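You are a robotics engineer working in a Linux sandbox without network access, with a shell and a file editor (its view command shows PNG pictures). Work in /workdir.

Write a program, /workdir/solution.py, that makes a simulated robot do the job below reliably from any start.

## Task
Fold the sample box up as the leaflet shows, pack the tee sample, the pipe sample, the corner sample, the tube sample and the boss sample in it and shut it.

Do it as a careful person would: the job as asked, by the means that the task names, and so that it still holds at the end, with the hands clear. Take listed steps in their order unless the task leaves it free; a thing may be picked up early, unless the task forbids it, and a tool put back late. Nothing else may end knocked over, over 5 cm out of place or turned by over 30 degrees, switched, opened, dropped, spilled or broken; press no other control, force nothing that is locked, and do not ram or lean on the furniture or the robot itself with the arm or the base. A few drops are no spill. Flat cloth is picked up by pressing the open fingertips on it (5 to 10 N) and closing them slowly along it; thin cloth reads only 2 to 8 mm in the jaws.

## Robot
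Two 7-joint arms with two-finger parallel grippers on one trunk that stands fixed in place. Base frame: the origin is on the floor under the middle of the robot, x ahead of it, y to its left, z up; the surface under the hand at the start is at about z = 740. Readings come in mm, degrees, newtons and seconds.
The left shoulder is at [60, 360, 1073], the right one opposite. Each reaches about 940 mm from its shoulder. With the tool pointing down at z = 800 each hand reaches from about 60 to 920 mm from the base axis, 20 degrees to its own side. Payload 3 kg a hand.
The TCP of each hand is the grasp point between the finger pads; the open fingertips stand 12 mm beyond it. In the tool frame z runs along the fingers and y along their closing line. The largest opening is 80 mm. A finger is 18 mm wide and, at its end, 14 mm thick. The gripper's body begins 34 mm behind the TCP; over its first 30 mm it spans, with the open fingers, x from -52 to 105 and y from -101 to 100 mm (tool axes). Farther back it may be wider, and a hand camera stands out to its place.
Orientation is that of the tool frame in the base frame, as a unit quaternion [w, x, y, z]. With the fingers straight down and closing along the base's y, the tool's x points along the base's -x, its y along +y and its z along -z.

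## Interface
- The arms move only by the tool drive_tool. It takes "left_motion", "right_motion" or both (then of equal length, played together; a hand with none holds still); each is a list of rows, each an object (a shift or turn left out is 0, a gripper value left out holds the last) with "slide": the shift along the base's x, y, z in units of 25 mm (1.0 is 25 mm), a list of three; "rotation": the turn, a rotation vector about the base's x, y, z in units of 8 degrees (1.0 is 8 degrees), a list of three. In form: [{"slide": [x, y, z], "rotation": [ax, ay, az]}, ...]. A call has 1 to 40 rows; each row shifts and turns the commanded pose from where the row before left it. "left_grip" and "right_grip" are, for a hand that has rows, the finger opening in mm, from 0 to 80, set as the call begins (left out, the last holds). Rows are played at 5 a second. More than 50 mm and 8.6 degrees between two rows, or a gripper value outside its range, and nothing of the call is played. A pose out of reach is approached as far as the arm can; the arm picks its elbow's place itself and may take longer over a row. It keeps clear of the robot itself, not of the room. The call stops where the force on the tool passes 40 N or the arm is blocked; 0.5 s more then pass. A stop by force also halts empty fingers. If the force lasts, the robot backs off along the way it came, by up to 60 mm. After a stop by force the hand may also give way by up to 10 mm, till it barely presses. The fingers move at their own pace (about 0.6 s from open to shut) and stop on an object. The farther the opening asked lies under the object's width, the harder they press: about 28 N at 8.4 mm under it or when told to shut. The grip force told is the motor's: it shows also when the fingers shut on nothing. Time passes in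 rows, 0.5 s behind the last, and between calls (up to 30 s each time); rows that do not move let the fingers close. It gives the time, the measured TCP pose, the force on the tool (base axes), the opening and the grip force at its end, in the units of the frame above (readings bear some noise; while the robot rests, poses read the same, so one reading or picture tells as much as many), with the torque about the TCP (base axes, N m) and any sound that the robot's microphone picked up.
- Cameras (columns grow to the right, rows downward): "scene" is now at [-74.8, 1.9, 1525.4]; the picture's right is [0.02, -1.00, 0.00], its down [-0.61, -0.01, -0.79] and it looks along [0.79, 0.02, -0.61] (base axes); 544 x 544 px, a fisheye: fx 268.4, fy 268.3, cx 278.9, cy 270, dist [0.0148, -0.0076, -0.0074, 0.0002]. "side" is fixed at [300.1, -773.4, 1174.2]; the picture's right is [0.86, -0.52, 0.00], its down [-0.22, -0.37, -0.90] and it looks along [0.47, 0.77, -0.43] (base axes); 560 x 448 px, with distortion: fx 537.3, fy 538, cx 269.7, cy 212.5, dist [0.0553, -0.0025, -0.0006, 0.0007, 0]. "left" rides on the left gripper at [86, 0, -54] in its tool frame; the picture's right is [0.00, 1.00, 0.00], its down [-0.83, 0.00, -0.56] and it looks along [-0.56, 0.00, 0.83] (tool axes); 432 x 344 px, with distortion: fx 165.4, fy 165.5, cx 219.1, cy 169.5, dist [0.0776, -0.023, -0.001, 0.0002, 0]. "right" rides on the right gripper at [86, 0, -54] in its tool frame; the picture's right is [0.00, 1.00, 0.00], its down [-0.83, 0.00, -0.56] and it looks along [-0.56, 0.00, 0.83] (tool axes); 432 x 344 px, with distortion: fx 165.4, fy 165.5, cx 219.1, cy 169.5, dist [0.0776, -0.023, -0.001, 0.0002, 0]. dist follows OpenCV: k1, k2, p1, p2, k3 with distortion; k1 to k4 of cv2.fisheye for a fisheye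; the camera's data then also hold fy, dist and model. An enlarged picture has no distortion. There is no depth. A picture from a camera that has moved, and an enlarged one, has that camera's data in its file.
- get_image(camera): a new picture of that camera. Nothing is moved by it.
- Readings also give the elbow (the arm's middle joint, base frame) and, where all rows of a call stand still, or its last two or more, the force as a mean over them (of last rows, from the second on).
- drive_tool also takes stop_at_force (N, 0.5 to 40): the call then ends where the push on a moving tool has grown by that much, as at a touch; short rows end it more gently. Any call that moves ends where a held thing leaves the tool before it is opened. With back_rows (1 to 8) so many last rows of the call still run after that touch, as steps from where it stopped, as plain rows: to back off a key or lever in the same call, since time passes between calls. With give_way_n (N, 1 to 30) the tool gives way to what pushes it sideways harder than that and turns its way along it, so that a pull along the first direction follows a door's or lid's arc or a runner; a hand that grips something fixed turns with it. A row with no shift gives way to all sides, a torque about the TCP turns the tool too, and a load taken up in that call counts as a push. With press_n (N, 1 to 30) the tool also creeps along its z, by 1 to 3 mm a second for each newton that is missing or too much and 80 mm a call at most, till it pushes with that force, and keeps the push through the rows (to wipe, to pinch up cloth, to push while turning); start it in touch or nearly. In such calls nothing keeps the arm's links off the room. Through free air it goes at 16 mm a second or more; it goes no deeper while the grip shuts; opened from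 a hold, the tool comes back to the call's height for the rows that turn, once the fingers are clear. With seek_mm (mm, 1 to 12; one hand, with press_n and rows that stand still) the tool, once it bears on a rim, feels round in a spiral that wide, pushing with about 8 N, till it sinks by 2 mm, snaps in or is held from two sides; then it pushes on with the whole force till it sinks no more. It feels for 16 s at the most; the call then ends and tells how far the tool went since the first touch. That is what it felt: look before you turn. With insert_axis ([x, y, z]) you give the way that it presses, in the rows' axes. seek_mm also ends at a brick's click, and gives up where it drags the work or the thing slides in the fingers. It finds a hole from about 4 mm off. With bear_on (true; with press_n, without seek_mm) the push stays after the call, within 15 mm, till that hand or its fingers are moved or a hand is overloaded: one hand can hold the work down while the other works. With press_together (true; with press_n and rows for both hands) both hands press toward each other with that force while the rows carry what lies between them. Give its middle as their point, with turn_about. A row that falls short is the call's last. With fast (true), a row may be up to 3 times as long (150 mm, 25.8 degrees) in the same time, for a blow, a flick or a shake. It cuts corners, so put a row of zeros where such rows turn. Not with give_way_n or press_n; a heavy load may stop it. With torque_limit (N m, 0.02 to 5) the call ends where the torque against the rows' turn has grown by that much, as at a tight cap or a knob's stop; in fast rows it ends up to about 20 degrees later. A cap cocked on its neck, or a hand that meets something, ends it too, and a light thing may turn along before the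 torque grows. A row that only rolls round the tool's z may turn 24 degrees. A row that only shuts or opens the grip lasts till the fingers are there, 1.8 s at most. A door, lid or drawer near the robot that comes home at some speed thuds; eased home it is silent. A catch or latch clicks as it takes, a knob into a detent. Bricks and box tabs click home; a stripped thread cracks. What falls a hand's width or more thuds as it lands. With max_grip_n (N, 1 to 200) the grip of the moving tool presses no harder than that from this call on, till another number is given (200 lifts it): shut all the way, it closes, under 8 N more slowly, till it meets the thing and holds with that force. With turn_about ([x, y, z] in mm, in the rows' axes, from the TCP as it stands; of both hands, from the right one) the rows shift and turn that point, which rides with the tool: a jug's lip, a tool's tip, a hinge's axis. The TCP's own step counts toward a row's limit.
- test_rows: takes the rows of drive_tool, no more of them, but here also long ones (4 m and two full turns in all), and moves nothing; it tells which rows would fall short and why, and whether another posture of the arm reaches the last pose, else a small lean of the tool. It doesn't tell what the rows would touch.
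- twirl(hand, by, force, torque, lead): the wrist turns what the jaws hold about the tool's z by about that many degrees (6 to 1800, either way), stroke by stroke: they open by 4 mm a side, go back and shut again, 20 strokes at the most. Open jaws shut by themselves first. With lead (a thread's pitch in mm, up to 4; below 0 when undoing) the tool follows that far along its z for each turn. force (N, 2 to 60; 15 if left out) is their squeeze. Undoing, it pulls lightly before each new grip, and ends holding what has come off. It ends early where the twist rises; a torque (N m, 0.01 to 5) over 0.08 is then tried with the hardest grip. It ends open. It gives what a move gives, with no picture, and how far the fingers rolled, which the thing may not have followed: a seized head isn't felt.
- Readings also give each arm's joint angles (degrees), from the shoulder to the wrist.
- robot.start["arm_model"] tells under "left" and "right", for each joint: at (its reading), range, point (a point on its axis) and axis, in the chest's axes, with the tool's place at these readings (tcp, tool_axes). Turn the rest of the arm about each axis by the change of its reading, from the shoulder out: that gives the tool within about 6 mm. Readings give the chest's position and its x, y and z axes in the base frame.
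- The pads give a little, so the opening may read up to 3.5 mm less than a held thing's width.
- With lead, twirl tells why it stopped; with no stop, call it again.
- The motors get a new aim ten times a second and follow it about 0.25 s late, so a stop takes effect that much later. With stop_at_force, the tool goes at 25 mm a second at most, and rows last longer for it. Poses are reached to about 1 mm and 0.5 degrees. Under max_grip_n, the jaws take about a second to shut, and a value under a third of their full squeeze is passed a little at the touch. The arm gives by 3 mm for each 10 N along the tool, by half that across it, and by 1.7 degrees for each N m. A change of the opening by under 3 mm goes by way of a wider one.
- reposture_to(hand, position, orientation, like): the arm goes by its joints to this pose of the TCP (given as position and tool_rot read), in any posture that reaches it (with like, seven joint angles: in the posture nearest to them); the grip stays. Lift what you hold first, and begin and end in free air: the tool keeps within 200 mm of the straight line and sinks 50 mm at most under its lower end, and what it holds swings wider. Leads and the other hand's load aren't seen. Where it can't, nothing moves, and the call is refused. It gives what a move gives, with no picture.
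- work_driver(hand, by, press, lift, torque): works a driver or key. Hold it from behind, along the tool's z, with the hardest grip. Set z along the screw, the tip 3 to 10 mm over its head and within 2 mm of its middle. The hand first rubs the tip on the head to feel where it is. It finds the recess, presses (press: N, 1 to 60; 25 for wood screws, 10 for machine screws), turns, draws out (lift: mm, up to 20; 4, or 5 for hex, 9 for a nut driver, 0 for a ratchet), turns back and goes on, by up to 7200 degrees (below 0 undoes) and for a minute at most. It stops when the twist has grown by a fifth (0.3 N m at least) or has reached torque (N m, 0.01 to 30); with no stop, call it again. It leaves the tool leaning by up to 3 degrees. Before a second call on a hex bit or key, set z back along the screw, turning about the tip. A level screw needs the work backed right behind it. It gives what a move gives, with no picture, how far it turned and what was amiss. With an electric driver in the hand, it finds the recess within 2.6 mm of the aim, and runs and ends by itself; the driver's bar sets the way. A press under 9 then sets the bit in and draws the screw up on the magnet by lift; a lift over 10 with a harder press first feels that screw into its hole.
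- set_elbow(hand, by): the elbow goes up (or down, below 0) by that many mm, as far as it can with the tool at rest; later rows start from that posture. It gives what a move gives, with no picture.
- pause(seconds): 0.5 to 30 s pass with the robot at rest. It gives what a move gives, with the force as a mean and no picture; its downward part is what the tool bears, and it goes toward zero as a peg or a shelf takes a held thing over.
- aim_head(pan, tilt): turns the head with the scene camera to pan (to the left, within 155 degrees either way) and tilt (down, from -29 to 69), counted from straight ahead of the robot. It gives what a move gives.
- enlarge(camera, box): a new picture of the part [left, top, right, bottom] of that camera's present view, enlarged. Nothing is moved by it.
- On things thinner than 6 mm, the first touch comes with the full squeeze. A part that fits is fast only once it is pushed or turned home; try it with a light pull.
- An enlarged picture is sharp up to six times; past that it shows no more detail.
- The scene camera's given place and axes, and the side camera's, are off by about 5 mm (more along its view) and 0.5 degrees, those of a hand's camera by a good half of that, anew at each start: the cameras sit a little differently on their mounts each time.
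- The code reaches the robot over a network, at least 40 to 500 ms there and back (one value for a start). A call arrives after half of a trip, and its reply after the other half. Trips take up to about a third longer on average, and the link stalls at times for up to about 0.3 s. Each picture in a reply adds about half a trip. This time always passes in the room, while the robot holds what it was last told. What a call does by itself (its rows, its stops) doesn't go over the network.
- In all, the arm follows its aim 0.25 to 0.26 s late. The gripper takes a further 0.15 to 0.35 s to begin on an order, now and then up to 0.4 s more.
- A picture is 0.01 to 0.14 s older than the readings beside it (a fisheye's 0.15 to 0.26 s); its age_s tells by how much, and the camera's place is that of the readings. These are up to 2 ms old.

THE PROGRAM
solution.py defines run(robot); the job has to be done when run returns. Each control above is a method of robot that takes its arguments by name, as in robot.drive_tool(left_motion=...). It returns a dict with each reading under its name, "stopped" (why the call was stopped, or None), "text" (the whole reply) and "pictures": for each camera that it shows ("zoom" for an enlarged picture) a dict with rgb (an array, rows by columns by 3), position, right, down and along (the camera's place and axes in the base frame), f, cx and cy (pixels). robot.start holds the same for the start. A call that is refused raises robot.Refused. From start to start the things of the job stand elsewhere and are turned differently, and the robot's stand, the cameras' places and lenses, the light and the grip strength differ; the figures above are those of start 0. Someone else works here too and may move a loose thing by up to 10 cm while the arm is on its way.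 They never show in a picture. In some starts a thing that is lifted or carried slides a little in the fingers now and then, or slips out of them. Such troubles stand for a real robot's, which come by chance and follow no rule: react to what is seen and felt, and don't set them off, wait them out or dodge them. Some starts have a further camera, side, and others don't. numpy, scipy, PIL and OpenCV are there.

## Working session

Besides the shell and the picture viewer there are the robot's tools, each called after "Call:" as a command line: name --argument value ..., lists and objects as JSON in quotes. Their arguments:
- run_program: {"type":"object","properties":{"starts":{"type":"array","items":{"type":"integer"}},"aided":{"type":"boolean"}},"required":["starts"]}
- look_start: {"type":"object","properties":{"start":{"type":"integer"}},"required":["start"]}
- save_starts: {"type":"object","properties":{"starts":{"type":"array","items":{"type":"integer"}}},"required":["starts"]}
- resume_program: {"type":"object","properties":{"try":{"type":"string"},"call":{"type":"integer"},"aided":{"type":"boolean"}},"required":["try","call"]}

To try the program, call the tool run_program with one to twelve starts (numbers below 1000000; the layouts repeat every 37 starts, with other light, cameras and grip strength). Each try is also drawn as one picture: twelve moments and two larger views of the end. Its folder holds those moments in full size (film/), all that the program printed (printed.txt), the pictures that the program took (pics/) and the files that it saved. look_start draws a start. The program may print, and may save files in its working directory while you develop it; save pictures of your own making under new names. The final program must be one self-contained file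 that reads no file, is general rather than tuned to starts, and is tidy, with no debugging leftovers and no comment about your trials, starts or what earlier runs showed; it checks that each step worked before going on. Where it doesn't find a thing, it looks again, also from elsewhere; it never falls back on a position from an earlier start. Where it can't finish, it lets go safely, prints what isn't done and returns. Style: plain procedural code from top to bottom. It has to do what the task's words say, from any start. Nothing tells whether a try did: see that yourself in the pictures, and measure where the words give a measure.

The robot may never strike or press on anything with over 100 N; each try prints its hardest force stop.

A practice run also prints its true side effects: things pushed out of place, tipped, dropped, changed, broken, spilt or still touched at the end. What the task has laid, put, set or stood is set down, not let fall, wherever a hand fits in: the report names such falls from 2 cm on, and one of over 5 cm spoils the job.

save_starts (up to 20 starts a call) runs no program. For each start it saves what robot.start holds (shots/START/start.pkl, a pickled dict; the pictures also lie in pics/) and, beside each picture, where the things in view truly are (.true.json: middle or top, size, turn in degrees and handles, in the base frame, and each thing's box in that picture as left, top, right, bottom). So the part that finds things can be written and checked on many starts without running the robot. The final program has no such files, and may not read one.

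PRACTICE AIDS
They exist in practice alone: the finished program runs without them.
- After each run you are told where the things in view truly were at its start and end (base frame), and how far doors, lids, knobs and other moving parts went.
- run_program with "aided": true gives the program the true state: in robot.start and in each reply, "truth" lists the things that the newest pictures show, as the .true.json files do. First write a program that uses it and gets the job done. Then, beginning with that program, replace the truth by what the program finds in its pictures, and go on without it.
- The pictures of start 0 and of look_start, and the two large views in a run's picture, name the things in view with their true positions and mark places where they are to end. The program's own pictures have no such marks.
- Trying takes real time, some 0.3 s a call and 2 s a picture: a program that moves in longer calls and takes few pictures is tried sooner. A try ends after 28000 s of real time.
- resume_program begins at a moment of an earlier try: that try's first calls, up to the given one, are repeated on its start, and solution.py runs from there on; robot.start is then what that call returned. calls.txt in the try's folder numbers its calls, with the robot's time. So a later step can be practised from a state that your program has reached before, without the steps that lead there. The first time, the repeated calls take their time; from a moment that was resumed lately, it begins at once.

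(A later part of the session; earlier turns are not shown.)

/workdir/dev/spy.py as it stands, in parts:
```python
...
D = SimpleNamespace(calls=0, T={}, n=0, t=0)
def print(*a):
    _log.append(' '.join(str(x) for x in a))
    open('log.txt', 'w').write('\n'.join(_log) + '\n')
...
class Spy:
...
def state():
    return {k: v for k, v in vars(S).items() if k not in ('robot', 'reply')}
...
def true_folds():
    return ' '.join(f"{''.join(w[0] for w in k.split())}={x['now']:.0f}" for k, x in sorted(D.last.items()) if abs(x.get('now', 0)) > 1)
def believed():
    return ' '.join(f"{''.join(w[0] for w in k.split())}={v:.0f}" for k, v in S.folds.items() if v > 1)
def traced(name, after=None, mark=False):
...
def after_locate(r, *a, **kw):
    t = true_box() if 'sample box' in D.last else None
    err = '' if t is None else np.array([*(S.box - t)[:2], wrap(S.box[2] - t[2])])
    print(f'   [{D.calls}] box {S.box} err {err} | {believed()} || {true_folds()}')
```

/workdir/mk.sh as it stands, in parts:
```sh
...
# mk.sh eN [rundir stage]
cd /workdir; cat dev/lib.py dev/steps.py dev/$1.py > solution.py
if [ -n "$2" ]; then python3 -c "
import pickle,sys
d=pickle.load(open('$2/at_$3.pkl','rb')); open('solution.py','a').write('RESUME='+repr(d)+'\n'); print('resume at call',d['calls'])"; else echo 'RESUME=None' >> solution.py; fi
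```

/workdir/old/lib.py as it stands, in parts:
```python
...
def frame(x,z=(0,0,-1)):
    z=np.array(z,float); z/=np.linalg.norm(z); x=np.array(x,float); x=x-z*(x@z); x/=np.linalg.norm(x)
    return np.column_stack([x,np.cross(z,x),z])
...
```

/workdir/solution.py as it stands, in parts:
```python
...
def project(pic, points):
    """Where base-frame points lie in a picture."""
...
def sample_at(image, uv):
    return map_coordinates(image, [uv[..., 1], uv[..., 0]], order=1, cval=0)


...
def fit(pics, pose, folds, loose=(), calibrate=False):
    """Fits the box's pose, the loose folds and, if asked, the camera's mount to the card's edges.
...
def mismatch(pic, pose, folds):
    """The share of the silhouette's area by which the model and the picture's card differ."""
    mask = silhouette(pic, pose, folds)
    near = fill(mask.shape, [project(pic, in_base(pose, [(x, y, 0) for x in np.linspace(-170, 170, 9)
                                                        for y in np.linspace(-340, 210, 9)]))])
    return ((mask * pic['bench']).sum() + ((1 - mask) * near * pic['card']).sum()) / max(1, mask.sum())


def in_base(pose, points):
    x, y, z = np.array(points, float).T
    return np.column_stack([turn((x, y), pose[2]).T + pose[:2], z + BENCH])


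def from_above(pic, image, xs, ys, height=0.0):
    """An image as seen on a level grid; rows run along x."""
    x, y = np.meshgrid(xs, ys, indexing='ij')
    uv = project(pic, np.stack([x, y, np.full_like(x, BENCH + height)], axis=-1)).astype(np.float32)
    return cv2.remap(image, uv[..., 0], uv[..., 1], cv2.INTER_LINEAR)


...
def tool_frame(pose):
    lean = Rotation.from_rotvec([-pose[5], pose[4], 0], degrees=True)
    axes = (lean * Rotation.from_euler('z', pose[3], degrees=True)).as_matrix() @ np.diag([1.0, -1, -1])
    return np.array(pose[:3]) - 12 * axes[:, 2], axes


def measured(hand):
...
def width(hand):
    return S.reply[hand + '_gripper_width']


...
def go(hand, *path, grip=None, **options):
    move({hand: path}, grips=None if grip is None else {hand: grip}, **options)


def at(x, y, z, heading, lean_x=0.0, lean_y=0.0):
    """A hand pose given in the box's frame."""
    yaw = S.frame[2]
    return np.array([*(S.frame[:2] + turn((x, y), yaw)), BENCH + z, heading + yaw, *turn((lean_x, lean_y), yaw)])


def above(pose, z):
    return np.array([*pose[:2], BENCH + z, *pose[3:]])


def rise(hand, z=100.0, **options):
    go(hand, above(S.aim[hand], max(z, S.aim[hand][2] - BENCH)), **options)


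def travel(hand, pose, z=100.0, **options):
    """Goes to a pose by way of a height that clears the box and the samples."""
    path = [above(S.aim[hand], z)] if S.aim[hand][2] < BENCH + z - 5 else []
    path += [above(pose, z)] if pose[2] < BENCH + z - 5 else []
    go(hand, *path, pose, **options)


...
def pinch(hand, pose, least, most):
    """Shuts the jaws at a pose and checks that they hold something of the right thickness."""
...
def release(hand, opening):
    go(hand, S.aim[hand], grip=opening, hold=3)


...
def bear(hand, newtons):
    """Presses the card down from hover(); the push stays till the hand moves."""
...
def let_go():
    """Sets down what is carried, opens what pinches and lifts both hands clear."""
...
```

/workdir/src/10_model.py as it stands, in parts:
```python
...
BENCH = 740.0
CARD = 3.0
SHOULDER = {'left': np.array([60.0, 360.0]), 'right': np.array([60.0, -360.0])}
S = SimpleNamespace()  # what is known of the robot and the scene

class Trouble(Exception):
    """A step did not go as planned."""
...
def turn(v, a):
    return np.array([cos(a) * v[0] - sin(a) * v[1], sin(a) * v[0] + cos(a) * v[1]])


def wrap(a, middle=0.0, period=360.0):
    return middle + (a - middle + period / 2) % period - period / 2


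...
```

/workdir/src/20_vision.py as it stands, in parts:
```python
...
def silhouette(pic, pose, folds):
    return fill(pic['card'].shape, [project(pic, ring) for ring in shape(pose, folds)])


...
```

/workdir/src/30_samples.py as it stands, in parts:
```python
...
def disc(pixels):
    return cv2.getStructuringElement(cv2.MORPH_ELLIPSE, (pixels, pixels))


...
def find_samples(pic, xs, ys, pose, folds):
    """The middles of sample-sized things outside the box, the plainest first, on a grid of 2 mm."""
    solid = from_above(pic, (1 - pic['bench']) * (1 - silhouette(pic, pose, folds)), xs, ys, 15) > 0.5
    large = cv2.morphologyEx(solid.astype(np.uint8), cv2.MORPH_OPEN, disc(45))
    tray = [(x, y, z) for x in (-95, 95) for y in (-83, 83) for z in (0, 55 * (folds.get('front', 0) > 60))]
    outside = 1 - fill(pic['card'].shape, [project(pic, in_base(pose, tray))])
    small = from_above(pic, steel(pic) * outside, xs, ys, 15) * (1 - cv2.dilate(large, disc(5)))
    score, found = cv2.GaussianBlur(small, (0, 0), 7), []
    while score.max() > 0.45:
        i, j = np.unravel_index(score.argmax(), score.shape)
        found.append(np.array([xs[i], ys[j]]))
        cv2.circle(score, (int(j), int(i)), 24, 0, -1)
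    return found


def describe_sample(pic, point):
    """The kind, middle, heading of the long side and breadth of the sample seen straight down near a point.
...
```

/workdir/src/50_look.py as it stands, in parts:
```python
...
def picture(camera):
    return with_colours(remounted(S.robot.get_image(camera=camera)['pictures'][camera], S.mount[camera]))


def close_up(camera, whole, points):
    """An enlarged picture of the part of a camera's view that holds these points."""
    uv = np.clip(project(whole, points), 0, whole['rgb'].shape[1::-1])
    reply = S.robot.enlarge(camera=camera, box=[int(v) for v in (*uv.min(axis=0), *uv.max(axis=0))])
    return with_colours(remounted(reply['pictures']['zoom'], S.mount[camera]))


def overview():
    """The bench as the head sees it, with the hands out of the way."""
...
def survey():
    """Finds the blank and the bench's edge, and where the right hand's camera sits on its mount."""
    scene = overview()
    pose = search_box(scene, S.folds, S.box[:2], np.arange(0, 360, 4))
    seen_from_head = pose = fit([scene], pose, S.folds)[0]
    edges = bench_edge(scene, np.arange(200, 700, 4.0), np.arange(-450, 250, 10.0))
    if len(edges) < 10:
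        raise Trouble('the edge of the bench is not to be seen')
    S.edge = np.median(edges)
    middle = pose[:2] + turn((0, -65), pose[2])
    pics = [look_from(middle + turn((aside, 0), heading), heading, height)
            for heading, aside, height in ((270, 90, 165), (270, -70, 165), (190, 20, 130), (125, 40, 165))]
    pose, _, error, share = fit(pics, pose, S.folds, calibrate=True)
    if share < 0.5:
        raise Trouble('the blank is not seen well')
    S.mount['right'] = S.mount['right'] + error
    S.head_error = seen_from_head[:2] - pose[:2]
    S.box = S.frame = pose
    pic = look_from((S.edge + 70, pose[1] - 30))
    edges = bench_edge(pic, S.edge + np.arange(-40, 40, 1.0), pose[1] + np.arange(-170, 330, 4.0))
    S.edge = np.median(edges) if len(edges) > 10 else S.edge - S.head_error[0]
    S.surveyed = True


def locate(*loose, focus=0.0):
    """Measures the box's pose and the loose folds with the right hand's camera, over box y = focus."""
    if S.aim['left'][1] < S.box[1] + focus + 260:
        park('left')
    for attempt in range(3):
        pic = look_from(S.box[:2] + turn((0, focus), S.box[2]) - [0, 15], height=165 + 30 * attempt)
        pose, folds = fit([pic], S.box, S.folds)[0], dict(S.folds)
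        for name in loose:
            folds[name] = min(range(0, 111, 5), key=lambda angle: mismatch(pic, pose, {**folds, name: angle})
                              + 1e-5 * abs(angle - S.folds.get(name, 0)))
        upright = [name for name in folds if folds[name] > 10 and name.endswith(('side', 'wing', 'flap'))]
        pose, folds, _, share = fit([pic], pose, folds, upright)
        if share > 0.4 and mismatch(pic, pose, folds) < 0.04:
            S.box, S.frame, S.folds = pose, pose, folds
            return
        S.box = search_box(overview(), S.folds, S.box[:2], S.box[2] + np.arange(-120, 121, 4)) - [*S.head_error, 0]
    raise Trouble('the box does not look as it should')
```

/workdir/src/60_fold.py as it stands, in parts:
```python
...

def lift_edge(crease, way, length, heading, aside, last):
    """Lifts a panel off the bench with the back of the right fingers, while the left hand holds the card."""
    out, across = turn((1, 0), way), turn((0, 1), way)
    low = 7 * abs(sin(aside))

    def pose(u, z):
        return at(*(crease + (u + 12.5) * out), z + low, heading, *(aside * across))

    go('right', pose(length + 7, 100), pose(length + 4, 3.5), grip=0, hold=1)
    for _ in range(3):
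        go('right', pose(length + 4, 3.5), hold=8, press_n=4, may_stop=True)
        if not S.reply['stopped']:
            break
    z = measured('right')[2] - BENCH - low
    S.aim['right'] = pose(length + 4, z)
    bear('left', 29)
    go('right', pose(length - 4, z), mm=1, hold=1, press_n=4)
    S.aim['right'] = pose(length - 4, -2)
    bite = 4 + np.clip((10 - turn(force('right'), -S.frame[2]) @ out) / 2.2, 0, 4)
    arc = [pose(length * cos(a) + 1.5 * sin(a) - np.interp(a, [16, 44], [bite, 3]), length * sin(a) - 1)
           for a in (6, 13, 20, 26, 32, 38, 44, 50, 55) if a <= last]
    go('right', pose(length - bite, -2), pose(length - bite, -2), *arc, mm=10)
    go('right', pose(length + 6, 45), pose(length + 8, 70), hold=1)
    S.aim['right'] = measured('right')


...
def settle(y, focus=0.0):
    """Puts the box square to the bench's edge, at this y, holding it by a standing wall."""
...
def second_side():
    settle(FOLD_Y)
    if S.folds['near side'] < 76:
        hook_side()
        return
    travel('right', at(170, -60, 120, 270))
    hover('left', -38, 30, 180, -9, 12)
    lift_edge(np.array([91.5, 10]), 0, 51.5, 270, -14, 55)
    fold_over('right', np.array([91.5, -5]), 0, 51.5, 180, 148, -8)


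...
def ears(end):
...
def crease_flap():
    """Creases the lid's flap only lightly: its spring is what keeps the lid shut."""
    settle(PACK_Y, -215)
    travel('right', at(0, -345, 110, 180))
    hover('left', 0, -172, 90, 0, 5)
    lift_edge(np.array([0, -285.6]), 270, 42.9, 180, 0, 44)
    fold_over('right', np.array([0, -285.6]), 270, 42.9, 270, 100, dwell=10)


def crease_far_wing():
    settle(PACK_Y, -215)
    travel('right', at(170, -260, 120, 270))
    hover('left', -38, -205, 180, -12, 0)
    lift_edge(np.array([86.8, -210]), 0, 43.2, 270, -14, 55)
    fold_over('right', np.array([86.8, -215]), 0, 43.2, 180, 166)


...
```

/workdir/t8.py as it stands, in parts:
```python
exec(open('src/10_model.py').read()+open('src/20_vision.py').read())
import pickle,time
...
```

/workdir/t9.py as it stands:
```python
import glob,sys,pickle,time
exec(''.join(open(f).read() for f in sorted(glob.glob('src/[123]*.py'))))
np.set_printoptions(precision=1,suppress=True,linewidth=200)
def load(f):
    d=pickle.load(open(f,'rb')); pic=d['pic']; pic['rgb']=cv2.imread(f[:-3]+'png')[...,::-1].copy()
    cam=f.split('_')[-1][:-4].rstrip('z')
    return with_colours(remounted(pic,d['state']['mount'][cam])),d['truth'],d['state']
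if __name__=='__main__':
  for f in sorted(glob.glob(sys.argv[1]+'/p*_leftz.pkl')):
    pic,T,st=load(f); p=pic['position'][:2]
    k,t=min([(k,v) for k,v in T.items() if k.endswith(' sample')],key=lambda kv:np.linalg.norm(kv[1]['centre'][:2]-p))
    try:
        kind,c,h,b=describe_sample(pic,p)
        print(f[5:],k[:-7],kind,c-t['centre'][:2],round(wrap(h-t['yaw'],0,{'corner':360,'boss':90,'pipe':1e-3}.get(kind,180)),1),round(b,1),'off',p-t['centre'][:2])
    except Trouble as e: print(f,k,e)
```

View /workdir/pics/s.png

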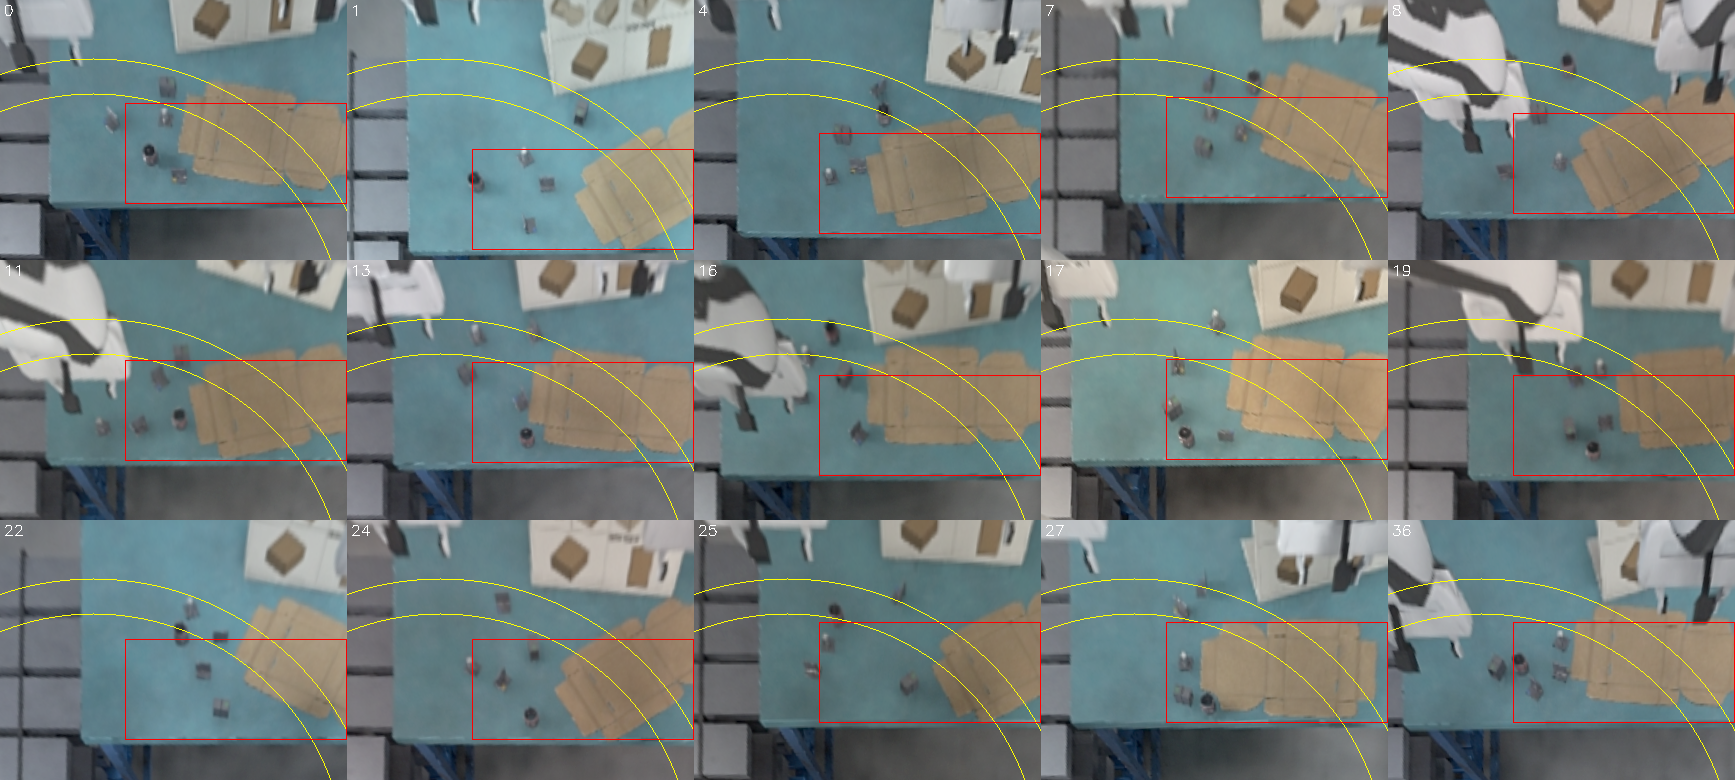

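```bash
cd /workdir && cat > src/70_pack.py <<'EOF'


# ---------------------------------------------------------------- handling the samples

def from_shoulder(point):
    """How far a point is from the left shoulder, and in which direction."""
    dx, dy = point[:2] - SHOULDER['left']
    return np.hypot(dx, dy), np.degrees(np.arctan2(dy, dx))


def scan():
    """Finds the samples that lie outside the box, and how much room there is at each point of the bench."""
    xs, ys = np.arange(S.edge - 70, 1060, 2.0), np.arange(-320, 640, 2.0)
    pic = close_up('scene', overview(), [(x, y, BENCH) for x in xs[::40] for y in ys[::40]])
    found = [point for point in find_samples(pic, xs, ys, S.box, S.folds)
             if point[0] > S.edge and from_shoulder(point)[0] < 900]
    S.loose = sorted(found[:len(SAMPLES) - len(S.packed)], key=lambda point: -from_shoulder(point)[0])
    free = cv2.morphologyEx((from_above(pic, pic['bench'], xs, ys) > 0.5).astype(np.uint8), cv2.MORPH_CLOSE, disc(3))
    S.room = *np.meshgrid(xs, ys, indexing='ij'), 2 * cv2.distanceTransform(free, cv2.DIST_L2, 5)


def in_the_way(x, y):
    """Whether a sample there would meet the blank or the hands that fold it, or be too far to turn to."""
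    u, v = turn((x - S.box[0], y - S.box[1]), -S.box[2])
    by_blank = (np.abs(u) < 195) & (v > -380) & (v < 245)
    return by_blank | (x < S.edge + 300) & (y < FOLD_Y + 365) | (np.hypot(x - 60, y - 360) > REACH)


def inspect(point):
    """Looks straight down on the sample near a point with the left hand's camera."""
    for _ in range(3):
        way = from_shoulder(point)[1]
        pose = np.array([0, 0, 0, way + 30, *turn((-20, 0), way)])
        tcp, axes = tool_frame(pose)
        pose[:3] = [*point, BENCH + 175] - tcp - axes @ [86, 0, -54]
        travel('left', pose, 85, hold=1)
        pic = close_up('left', picture('left'), [(*(point + turn((85, 0), a)), BENCH) for a in range(0, 360, 30)])
        kind, middle, heading, breadth = describe_sample(pic, point)
        if np.linalg.norm(middle - point) < 14:
            return kind, middle, heading, breadth
        point = middle
    raise Trouble('the sample is not seen well')


def pick_up(point):
    """Takes the sample near a point in the left hand and gives its kind and its middle from the fingers."""
    kind, middle, heading, breadth = inspect(point)
    distance, way = from_shoulder(middle)
    place = middle + turn((0, 12 * (kind == 'corner')), heading)
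    opening, least, most = SAMPLES[kind][:3] if kind in SAMPLES else (min(80, breadth + 20), 2, 60)
    if kind == 'pipe':
        others = [other - middle for other in S.loose if np.linalg.norm(other - middle) > 30] + [turn((200, 0), 90)]
        heading = np.degrees(np.arctan2(*min(others, key=np.linalg.norm)[::-1]))
    if distance > REACH:
        heading = way + np.clip(wrap(heading - way, 0, 90), -15, 15) * (kind != 'pipe')
        lean = turn((-np.interp(distance, [REACH, 830, 875], [8, 25, 42]), 0), heading)
        pose, opening, least, most = np.array([*place, BENCH + 17, heading, *lean]), 76, 2, 60
    else:
        heading = wrap(heading, way + 90, 90 if kind == 'boss' else 180)
        pose = np.array([*place, BENCH + (12 if kind in SAMPLES else 8), heading, 0, 0])
    travel('left', above(pose, 44), 85, grip=opening)
    go('left', pose, mm=5, hold=1, stop_at_force=8)
    pinch('left', pose, least, most)
    S.carried = pose
    go('left', above(pose, pose[2] - BENCH + 38), mm=12, hold=1)
    return kind, turn(middle - place, -heading)


def set_down(pose, height):
    """Carries the sample to a pose, lowers it till it stands and lets go of it."""
    held = width('left')
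    go('left', above(S.aim['left'], height), above(pose, height), mm=25)
    S.carried = pose
    go('left', above(pose, max(pose[2] - BENCH + 8, height - 34)), mm=12)
    go('left', pose + [0, 0, 4, 0, 0, 0], mm=5, stop_at_force=5, may_stop=True)
    if not S.reply['stopped']:
        go('left', pose - [0, 0, 1, 0, 0, 0], mm=1.2, hold=1, stop_at_force=3, may_stop=True)
    S.carried = None
    kept = width('left') > 2
    release('left', min(80, max(held, width('left')) + 10))
    rise('left', 90, mm=20)
    if not kept:
        raise Trouble('the sample slipped')


def room_made():
    scan()
    if len(S.loose) + len(S.packed) < len(SAMPLES) and not S.searched:
        S.searched = True
        raise Trouble('a sample is not to be seen')
    return not any(in_the_way(*point) for point in S.loose)


def move_aside(point=None):
    """Stands a sample where it is in easy reach and clear of the folding."""
    if point is None:
        point = next(point for point in S.loose if in_the_way(*point))
    x, y, room = S.room
    distance = np.hypot(x - 60, y - 360)
    leaning = from_shoulder(point)[0] > REACH + 40
    allowed = ~(in_the_way(x, y) | in_the_way(x - 18, y - 18)) & (distance < REACH - 25) & (x > S.edge + 45)
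    cost = 30 * np.maximum(0, 58 + 30 * leaning - room) + y + 0.3 * np.abs(distance - 500 - 240 * leaning)
    best = np.where(allowed, cost, np.inf).argmin()
    _, offset = pick_up(point)
    spot, pose = np.array([x.flat[best], y.flat[best]]), S.carried
    swing = from_shoulder(spot)[1] - from_shoulder(pose)[1] if pose[4:].any() else wrap(90 - pose[3], 0, 360)
    pose = np.array([*(spot - turn(offset, pose[3] + swing)), pose[2], pose[3] + swing, *turn(pose[4:], swing)])
    set_down(pose, pose[2] - BENCH + 38)


def look_inside():
    """Where steel is seen in the box, on a grid of 1 mm in the box's frame."""
    pic = locate()
    x, y = np.meshgrid(np.arange(-88, 89.0), np.arange(-76, 72.0), indexing='ij')
    uv = project(pic, in_base(S.box, np.column_stack([x.ravel(), y.ravel(), np.full(x.size, 18)])))
    taken = (sample_at(pic['card'], uv).reshape(x.shape) < 0.5).astype(np.float32)
    return x, y, cv2.morphologyEx(taken, cv2.MORPH_OPEN, disc(7))


def all_packed():
    S.inside = look_inside()
    area = S.inside[2].sum()
    if S.packing is not None and area > S.area + 600:
        S.packed.append(S.packing)
    S.packing, S.area = None, area
    return len(S.packed) == len(SAMPLES)


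def pack_sample():
    settle(PACK_Y)
    scan()
    if not S.loose:
        raise Trouble('a sample is not to be seen')
    point = S.loose[-1 - S.put_off % len(S.loose)]
    if from_shoulder(point)[0] > REACH - 5:
        move_aside(point)
        return
    kind, offset = pick_up(point)
    if kind not in SAMPLES or kind in S.packed:
        kind = next(kind for kind in SAMPLES if kind not in S.packed)
    slot, (half_x, half_y) = SAMPLES[kind][3:]
    x, y, taken = S.inside
    overlap = cv2.boxFilter(cv2.erode(taken, disc(9)), -1, (2 * half_y, 2 * half_x), normalize=False)
    shift = -turn(offset, 90)
    fits = (np.abs(x + shift[0]) < 57 - width('left') / 2) & (np.abs(x) < 66) & (np.abs(y + 2) < 48)
    best = np.where(fits, overlap + np.hypot(x + shift[0] - slot[0], y - slot[1]), np.inf).argmin()
    S.packing = kind
    set_down(at(x.flat[best] + shift[0], y.flat[best], S.carried[2] - BENCH + CARD, 90), 76)
EOF
cat > src/90_main.py <<'EOF'


# ---------------------------------------------------------------- the job

def until(done, act, what, tries=4):
    """Acts till a look shows the step done; after a mishap the hands let go and it looks again."""
    for attempt in range(tries + 1):
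        try:
            if done():
                return
            if attempt < tries:
                act()
        except (Trouble, S.robot.Refused) as mishap:
            print(f'{what}: {mishap}')
            let_go()
    raise Trouble(what)


def folded(least, *names, focus=0.0):
    """Whether a new look shows these panels folded that far."""
    locate(*names, focus=focus)
    return min(S.folds[name] for name in names) >= least


def one_side_up():
    folded(0, 'near side', 'far side')
    return max(S.folds['near side'], S.folds['far side']) >= SIDE_UP


def front_locked():
    locate()
    return S.folds.get('inner', 0) > 80


def lid_shut():
    """Whether the head sees the lid lying level on the box, with the flap inside."""
    if not S.folds.get('back'):
        return False
    scene = overview()
    pic = close_up('scene', scene, in_base(S.box, [(x, y, z) for x in (-150, 150) for y in (-340, 160)
                                                   for z in (0, 200)]))
    shut = {**S.folds, 'back': 90, 'lid': 90, 'flap': 90}
    guesses = [shut] + [{**S.folds, 'back': back, 'lid': lid} for back in range(0, 81, 10) for lid in range(0, 81, 10)]
    folds = min(guesses, key=lambda folds: mismatch(pic, S.box, folds))
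    pose, folds, _, share = fit([pic], S.box, folds, ('back', 'lid'))
    S.folds.update(back=max(1, folds['back']), lid=folds['lid'])
    return share > 0.5 and folds['back'] > 82 and folds['back'] + folds['lid'] > 176


def run(robot):
    S.robot, S.reply = robot, robot.start
    S.aim = {'left': [0, 0, 0, 110], 'right': [0, 0, 0, 240]}
    S.aim = {hand: measured(hand) for hand in S.aim}
    S.mount = {camera: np.zeros(6) for camera in ('scene', 'left', 'right')}
    S.box, S.folds, S.clicks, S.surveyed = np.array([600.0, 0, 0]), {}, 0, False
    S.carried, S.packing, S.packed, S.searched, S.put_off = None, None, [], False, 0
    S.reply = robot.aim_head(pan=0, tilt=48)
    try:
        until(lambda: S.surveyed, survey, 'finding the blank')
        until(room_made, move_aside, 'making room', 14)
        until(one_side_up, first_side, 'folding the first side up')
        until(lambda: folded(SIDE_UP, 'near side', 'far side'), second_side, 'folding the second side up', 6)
        until(lambda: folded(60, 'near back ear', 'far back ear'), lambda: ears('back'), 'turning the back ears in')
        until(lambda: folded(60, 'near front ear', 'far front ear'), lambda: ears('front'), 'turning the front ears in')
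        until(front_locked, front_wall, 'locking the front wall')
        until(all_packed, pack_sample, 'packing the samples', 14)
        until(lambda: folded(42, 'flap', focus=-215), crease_flap, 'creasing the flap', 6)
        until(lambda: folded(WING_UP, 'far wing', focus=-215), crease_far_wing, 'creasing the far wing', 6)
        until(lambda: folded(WING_UP, 'near wing', focus=-215), crease_near_wing, 'creasing the near wing')
        until(lid_shut, shut_lid, 'shutting the lid')
        print('The box is folded, packed and shut.')
    except Trouble as step:
        let_go()
        print(f'Not done: {step}, and the steps after it.')
EOF
python3 - <<'EOF'
import re
p='src/10_model.py'; s=open(p).read()
s=s.replace("""S = SimpleNamespace()""","""REACH = 765.0  # from the left shoulder, with the fingers straight down
FOLD_Y, PACK_Y = -110.0, 20.0  # where the box stands while it is folded, and while it is packed and shut
SIDE_UP, WING_UP = 76, 85  # degrees at which these must come to rest
# kind: (opening for it, least and most that the jaws then read, the fingers' place in the box, the room they need)
SAMPLES = {
    'tube': (52, 25, 34, (-32, -30), (32, 24)),
    'pipe': (62, 36, 45, (30, -30), (38, 22)),
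    'boss': (40, 13, 21, (-5, 30), (21, 21)),
    'tee': (30, 2, 8, (-52, 30), (20, 23)),
    'corner': (30, 2, 8, (50, 30), (17, 23)),
}
S = SimpleNamespace()""")
open(p,'w').write(s)
p='src/50_look.py'; s=open(p).read()
s=s.replace("""    S.head_error = seen_from_head[:2] - pose[:2]
""","""    head_error = np.array([*(seen_from_head - pose)[:2], 0])
    S.mount['scene'][:3] -= [head_error @ scene[axis] for axis in ('right', 'down', 'along')]
""")
s=s.replace("S.edge - S.head_error[0]","S.edge - head_error[0] + 12")
s=s.replace(" - [*S.head_error, 0]","")
s=s.replace("""            S.box, S.frame, S.folds = pose, pose, folds
            return
""","""            S.box, S.frame, S.folds = pose, pose, folds
            return pic
""")
open(p,'w').write(s)
p='src/60_fold.py'; s=open(p).read()
s=s.replace("if S.folds['near side'] < 76:","if S.folds['near side'] < SIDE_UP:")
s=s.replace("""    lift_edge(np.array([91.5, 10]), 0, 51.5, 270, -14, 55)
""","""    lift_edge('far side', np.array([91.5, 10]), 0, 51.5, 270, -14, 55)
""")
s=s.replace("lift_edge(np.array([0, -285.6])","lift_edge('flap', np.array([0, -285.6])").replace("lift_edge(np.array([86.8, -210])","lift_edge('far wing', np.array([86.8, -210])")
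s=s.replace("def lift_edge(crease,","def lift_edge(name, crease,")
s=s.replace("""    go('right', pose(length + 7, 100), pose(length + 4, 3.5), grip=0, hold=1)
""","""    if S.folds[name] > 25:
        bear('left', 26)
        return
    go('right', pose(length + 7, 100), pose(length + 4, 3.5), grip=0, hold=1)
""")
open(p,'w').write(s)
EOF
cat > dev/d1.py <<'EOF'
_run, _until = run, until
def after_scan(r):
    T = {k[:-7]: np.array(v['centre'][:2]) for k, v in D.last.items() if k.endswith(' sample')}
    near = [min(T, key=lambda k: np.linalg.norm(T[k] - p)) for p in S.loose] if T else []
    print(f'   [{D.calls}] scan', ' '.join(f'{k}{p.round()}e{np.linalg.norm(T[k] - p):.0f}' for k, p in zip(near, S.loose)), len(S.loose))
def after_inspect(r, p):
    T = {k[:-7]: v for k, v in D.last.items() if k.endswith(' sample')}
    if not T: return print(f'   [{D.calls}] inspect', r)
    k = min(T, key=lambda k: np.linalg.norm(T[k]['centre'][:2] - r[1]))
    print(f"   [{D.calls}] inspect {r[0]} is {k} err {r[1] - T[k]['centre'][:2]} {wrap(r[2] - T[k]['yaw'], 0, {'corner': 360, 'boss': 90, 'pipe': 1e-3}.get(k, 180)):.0f} tilt {T[k].get('tilt')}")
traced('locate', after_locate); traced('scan', after_scan); traced('inspect', after_inspect)
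traced('survey', lambda r: (after_locate(r), print('   edge', S.edge, S.mount)))
traced('pinch', lambda r, hand, *a: print(f'   [{D.calls}] pinch {hand} {width(hand)}'))
traced('set_down', lambda r, pose, h: print(f'   [{D.calls}] set {pose[:4]}'))
traced('all_packed', lambda r: print(f'   [{D.calls}] packed {S.packed} area {S.area:.0f}'))
traced('lid_shut', lambda r: print(f'   [{D.calls}] shut {r} {believed()} || {true_folds()}'))
def until(done, act, what, tries=4):
    global RESUME
    if RESUME:
        if RESUME['what'] != what: return
        vars(S).update(RESUME['state']); D.calls += RESUME['calls']; RESUME = None
    pickle.dump(dict(what=what, calls=D.calls, state={k: v for k, v in state().items() if k not in ('room', 'inside')}), open(f'at_{D.calls:04d}.pkl', 'wb'))
    print(f'## {what} call {D.calls} t={D.t:.0f}')
    if what == STOP: raise Trouble('dev stop')
    _until(done, act, what, tries)
def run(robot):
    spy = Spy(robot)
    if RESUME: spy.aim_head = lambda **kw: robot.start
    try: _run(spy)
    except Exception: print(traceback.format_exc()[-900:])
    print(f't={D.t:.0f}')
    spy.get_image(camera='left')
STOP = None; RESUME = None
EOF
cat > mk2.sh <<'EOF'
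#!/bin/bash
# mk2.sh                       -> final solution.py
# mk2.sh dev/x.py [at_N.pkl]   -> with the dev wrapper (and resume state); env STOP="step name"
cd /workdir
if [ -z "$1" ]; then cat src/*.py > solution.py; else cat src/*.py dev/spy.py $1 > solution.py; fi
if [ -n "$2" ]; then python3 -c "
import pickle
b=open('$2','rb').read(); open('solution.py','a').write('RESUME = pickle.loads('+repr(b)+')\n'); print('resume at call',pickle.loads(b)['calls'])"; fi
if [ -n "$STOP" ]; then echo "STOP = '$STOP'" >> solution.py; fi
python3 -m py_compile solution.py && wc -l solution.py
python3 -m pyflakes solution.py 2>/dev/null | head
EOF
./mk2.sh dev/d1.py
cat > t11.py <<'EOF'
from t9 import *
for f in sorted(glob.glob(sys.argv[1])):
    pic,T,st=load(f)
    xs, ys = np.arange(st['edge'] - 70, 1060, 2.0), np.arange(-320, 640, 2.0)
    t=time.time(); r=find_samples(pic,xs,ys,st['box'],st['folds']); print(np.array(r).tolist(),[v['centre'][:2] for k,v in T.items() if k.endswith(' sample')],time.time()-t)
EOF
python3 t11.py 'runs/044_start17/p0017_scenez.pkl'
```

```text
1197 solution.py
[[430.5, -22.0], [430.5, 94.0], [430.5, 44.0], [430.5, 214.0], [430.5, 144.0], [432.5, 262.0], [430.5, 340.0], [430.5, 428.0], [830.5, 568.0], [782.5, 560.0], [636.5, 238.0], [450.5, 384.0], [460.5, 302.0], [888.5, 108.0], [454.5, -64.0], [734.5, 552.0], [768.5, 224.0], [464.5, 180.0], [562.5, 200.0], [466.5, 10.0], [560.5, 82.0], [472.5, 70.0], [472.5, 120.0], [462.5, 464.0], [474.5, 234.0]] [[773.0, 227.0], [550.0, 197.0], [566.0, 82.0], [635.0, 238.0], [895.0, 109.0]] 0.05669879913330078
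```

```bash
cd /workdir && python3 - <<'EOF'
p='src/30_samples.py'; s=open(p).read()
s=s.replace("""    solid = from_above(pic, (1 - pic['bench']) * (1 - silhouette(pic, pose, folds)), xs, ys, 15) > 0.5
    large = cv2.morphologyEx(solid.astype(np.uint8), cv2.MORPH_OPEN, disc(45))
""","""    known = from_above(pic, np.maximum(pic['bench'], silhouette(pic, pose, folds)), xs, ys, 15)
    large = cv2.morphologyEx((known < 0.5).astype(np.uint8), cv2.MORPH_OPEN, disc(41))
""")
s=s.replace("""    score, found = cv2.GaussianBlur(small, (0, 0), 7), []
""","""    score, found = cv2.GaussianBlur(small, (0, 0), 7) * (cv2.blur(known, (61, 61)) > 0.55), []
""")
open(p,'w').write(s)
EOF
python3 t11.py 'runs/044_start17/p0017_scenez.pkl'; STOP='' ./mk2.sh dev/d1.py
```

```text
[[636.5, 238.0], [888.5, 108.0], [768.5, 224.0], [562.5, 200.0], [560.5, 82.0]] [[773.0, 227.0], [550.0, 197.0], [566.0, 82.0], [635.0, 238.0], [895.0, 109.0]] 0.06416106224060059
1197 solution.py
```

Call:
run_program --starts '[17,3]' --aided true

```text
start 17: the program ran to its end; ended at 928 s after 423 calls; force stops 0; side effects: none; picture: runs/045_start17/film.png
truly, at the start (base frame, mm): sample box middle [707.0, -117.0, 741.0], turned 172.0 degrees; tee sample middle [773.0, 227.0, 755.0], turned 0.0 degrees; sample box inside top [707.0, -118.0, 743.0], turned 172.0 degrees; pipe sample middle [550.0, 197.0, 755.0], turned 164.0 degrees; corner sample middle [566.0, 82.0, 755.0], turned 87.0 degrees; tube sample middle [635.0, 238.0, 755.0], turned 126.0 degrees; boss sample middle [895.0, 109.0, 754.0], turned -42.0 degrees; sample box lid middle [677.0, -324.0, 741.0], turned to 0.0 degrees (shut 90.0, open 0.0); sample box right lid wing middle [571.0, -312.0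, 741.0], turned to 0.0 degrees (shut 90.0, open 0.0); sample box back wall middle [692.0, -223.0, 741.0], turned to -0.0 degrees (shut 90.0, open 0.0); sample box right back ear middle [576.0, -206.0, 741.0], turned to 0.0 degrees (shut 90.0, open 0.0); sample box lid flap middle [663.0, -420.0, 741.0], turned to 0.0 degrees (shut 90.0, open 0.0); sample box left lid wing middle [782.0, -342.0, 741.0], turned to 0.0 degrees (shut 90.0, open 0.0); sample box right side middle [591.0, -100.0, 741.0], turned to 0.0 degrees (shut 90.0, open 0.0); sample box left back ear middle [808.0, -239.0, 741.0], turned to 0.0 degrees (shut 90.0, open 0.0); sample box left side middle [823.0, -133.0, 741.0], turned to 0.0 degrees (shut 90.0, open 0.0)
truly, at the end (base frame, mm): sample box middle [602.0, 19.0, 741.0], turned -180.0 degrees; tee sample middle [547.0, 51.0, 758.0], turned 90.0 degrees; sample box inside top [602.0, 18.0, 743.0], turned -180.0 degrees; pipe sample middle [631.0, -8.0, 758.0], turned 150.0 degrees; corner sample middle [665.0, 51.0, 758.0], turned 90.0 degrees; tube sample middle [569.0, -8.0, 758.0], turned 90.0 degrees; boss sample middle [595.0, 50.0, 757.0], turned 5.0 degrees; sample box lid middle [603.0, -190.0, 741.0], turned to -0.0 degrees (shut 90.0, open 0.0); sample box lid flap middle [603.0, -287.0, 742.0], turned to 0.0 degrees (shut 90.0, open 0.0); sample box right lid wing middle [496.0, -194.0, 742.0], turned to 0.0 degrees (shut 90.0, open 0.0); sample box left lid wing middle [709.0, -193.0, 742.0], turned to 0.2 degrees (shut 90.0, open 0.0); sample box back wall middle [602.0, -88.0, 741.0], turned to 0.0 degrees (shut 90.0, open 0.0); sample box right back ear middle [539.0, -59.0, 768.0], turned to 90.6 degrees (shut 90.0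, open 0.0); sample box left back ear middle [665.0, -58.0, 767.0], turned to 90.1 degrees (shut 90.0, open 0.0); sample box right side middle [510.0, 19.0, 767.0], turned to 88.8 degrees (shut 90.0, open 0.0); sample box left side middle [693.0, 20.0, 767.0], turned to 90.4 degrees (shut 90.0, open 0.0)
truly, parts that move: sample box lid turns from 90 (shut) to 0 (open) degrees: 0 at the start, -0.1 to 1.2 on the way, -0 at the end; sample box right lid wing turns from 90 (shut) to 0 (open) degrees: 0 at the start, 0 to 0.1 on the way, 0 at the end; sample box back wall turns from 90 (shut) to 0 (open) degrees: -0 at the start, -1.1 to 8.9 on the way, 0 at the end; sample box right back ear turns from 90 (shut) to 0 (open) degrees: 0 at the start, -12.5 to 155.6 on the way, 90.6 at the end; sample box lid flap turns from 90 (shut) to 0 (open) degrees: 0 at the start, 0 to 0 on the way, 0 at the end; sample box left lid wing turns from 90 (shut) to 0 (open) degrees: 0 at the start, 0 to 0.2 on the way, 0.2 at the end; sample box right side turns from 90 (shut) to 0 (open) degrees: 0 at the start, 0 to 140.6 on the way, 88.8 at the end; sample box left back ear turns from 90 (shut) to 0 (open) degrees: 0 at the start, -21.1 to 154.5 on the way, 90.1 at the end

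start 3: the program ran to its end; ended at 740 s after 312 calls; force stops 0; side effects: none; picture: runs/045_start3/film.png
truly, at the start (base frame, mm): sample box middle [625.0, -304.0, 741.0], turned -179.0 degrees; tee sample middle [511.0, 68.0, 755.0], turned -11.0 degrees; sample box inside top [625.0, -306.0, 743.0], turned -179.0 degrees; pipe sample middle [721.0, 168.0, 755.0], turned -43.0 degrees; corner sample middle [592.0, 18.0, 755.0], turned -5.0 degrees; tube sample middle [435.0, 1.0, 755.0], turned -98.0 degrees; boss sample middle [642.0, 137.0, 754.0], turned -4.0 degrees; sample box right side middle [508.0, -306.0, 741.0], turned to 0.0 degrees (shut 90.0, open 0.0); sample box right front ear middle [507.0, -199.0, 741.0], turned to -0.0 degrees (shut 90.0, open 0.0); sample box front wall middle [624.0, -197.0, 741.0], turned to -0.0 degrees (shut 90.0, open 0.0); sample box wall top middle [623.0, -168.0, 741.0], turned to -0.0 degrees (shut 90.0, open 0.0); sample box inner wall middle [623.0, -140.0, 741.0], turned to -0.0 degrees (shut 90.0, open 0.0); sample box right back ear middle [510.0, -413.0, 741.0], turned to 0.0 degrees (shut 90.0, open 0.0); sample box back wall middle [627.0, -412.0, 741.0], turned to -0.0 degrees (shut 90.0, open 0.0); sample box left side middle [743.0, -302.0, 741.0], turned to 0.0 degrees (shut 90.0, open 0.0); sample box left front ear middle [741.0, -195.0, 741.0], turned to -0.0 degrees (shut 90.0, open 0.0)
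truly, at the end (base frame, mm): sample box middle [503.0, -110.0, 741.0], turned -180.0 degrees; tee sample middle [484.0, 277.0, 755.0], turned 90.0 degrees; sample box inside top [503.0, -111.0, 743.0], turned -180.0 degrees; pipe sample middle [721.0, 168.0, 755.0], turned -43.0 degrees; corner sample middle [721.0, 30.0, 755.0], turned 90.0 degrees; tube sample middle [720.0, 243.0, 755.0], turned -90.0 degrees; boss sample middle [554.0, 274.0, 754.0], turned 0.0 degrees; sample box left side middle [598.0, -109.0, 767.0], turned to 83.4 degrees (shut 90.0, open 0.0); sample box right side middle [407.0, -110.0, 767.0], turned to 80.4 degrees (shut 90.0, open 0.0); sample box left back ear middle [602.0, -215.0, 766.0], turned to -7.5 degrees (shut 90.0, open 0.0); sample box back wall middle [504.0, -217.0, 742.0], turned to 0.0 degrees (shut 90.0, open 0.0); sample box right back ear middle [408.0, -217.0, 767.0], turned to -0.5 degrees (shut 90.0, open 0.0); sample box left front ear middle [601.0, -2.0, 766.0], turned to -7.5 degrees (shut 90.0, open 0.0); sample box front wall middle [502.0, -2.0, 742.0], turned to 0.0 degrees (shut 90.0, open 0.0); sample box right front ear middle [406.0, -3.0, 767.0], turned to -0.4 degrees (shut 90.0, open 0.0); sample box wall top middle [502.0, 27.0, 742.0], turned to 0.0 degrees (shut 90.0, open 0.0)
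truly, parts that move: sample box right side turns from 90 (shut) to 0 (open) degrees: 0 at the start, 0 to 141.3 on the way, 80.4 at the end; sample box right front ear turns from 90 (shut) to 0 (open) degrees: -0 at the start, -14 to -0 on the way, -0.4 at the end; sample box front wall turns from 90 (shut) to 0 (open) degrees: -0 at the start, -0 to 0.2 on the way, 0 at the end; sample box wall top turns from 90 (shut) to 0 (open) degrees: -0 at the start, -0 to -0 on the way, 0 at the end; sample box inner wall turns from 90 (shut) to 0 (open) degrees: -0 at the start, -0 to -0 on the way, -0 at the end; sample box right back ear turns from 90 (shut) to 0 (open) degrees: 0 at the start, -14 to 0.2 on the way, -0.5 at the end; sample box back wall turns from 90 (shut) to 0 (open) degrees: -0 at the start, -0.2 to 0.1 on the way, 0 at the end; sample box left side turns from 90 (shut) to 0 (open) degrees: 0 at the start, 0 to 143.5 on the way, 83.4 at the end
```

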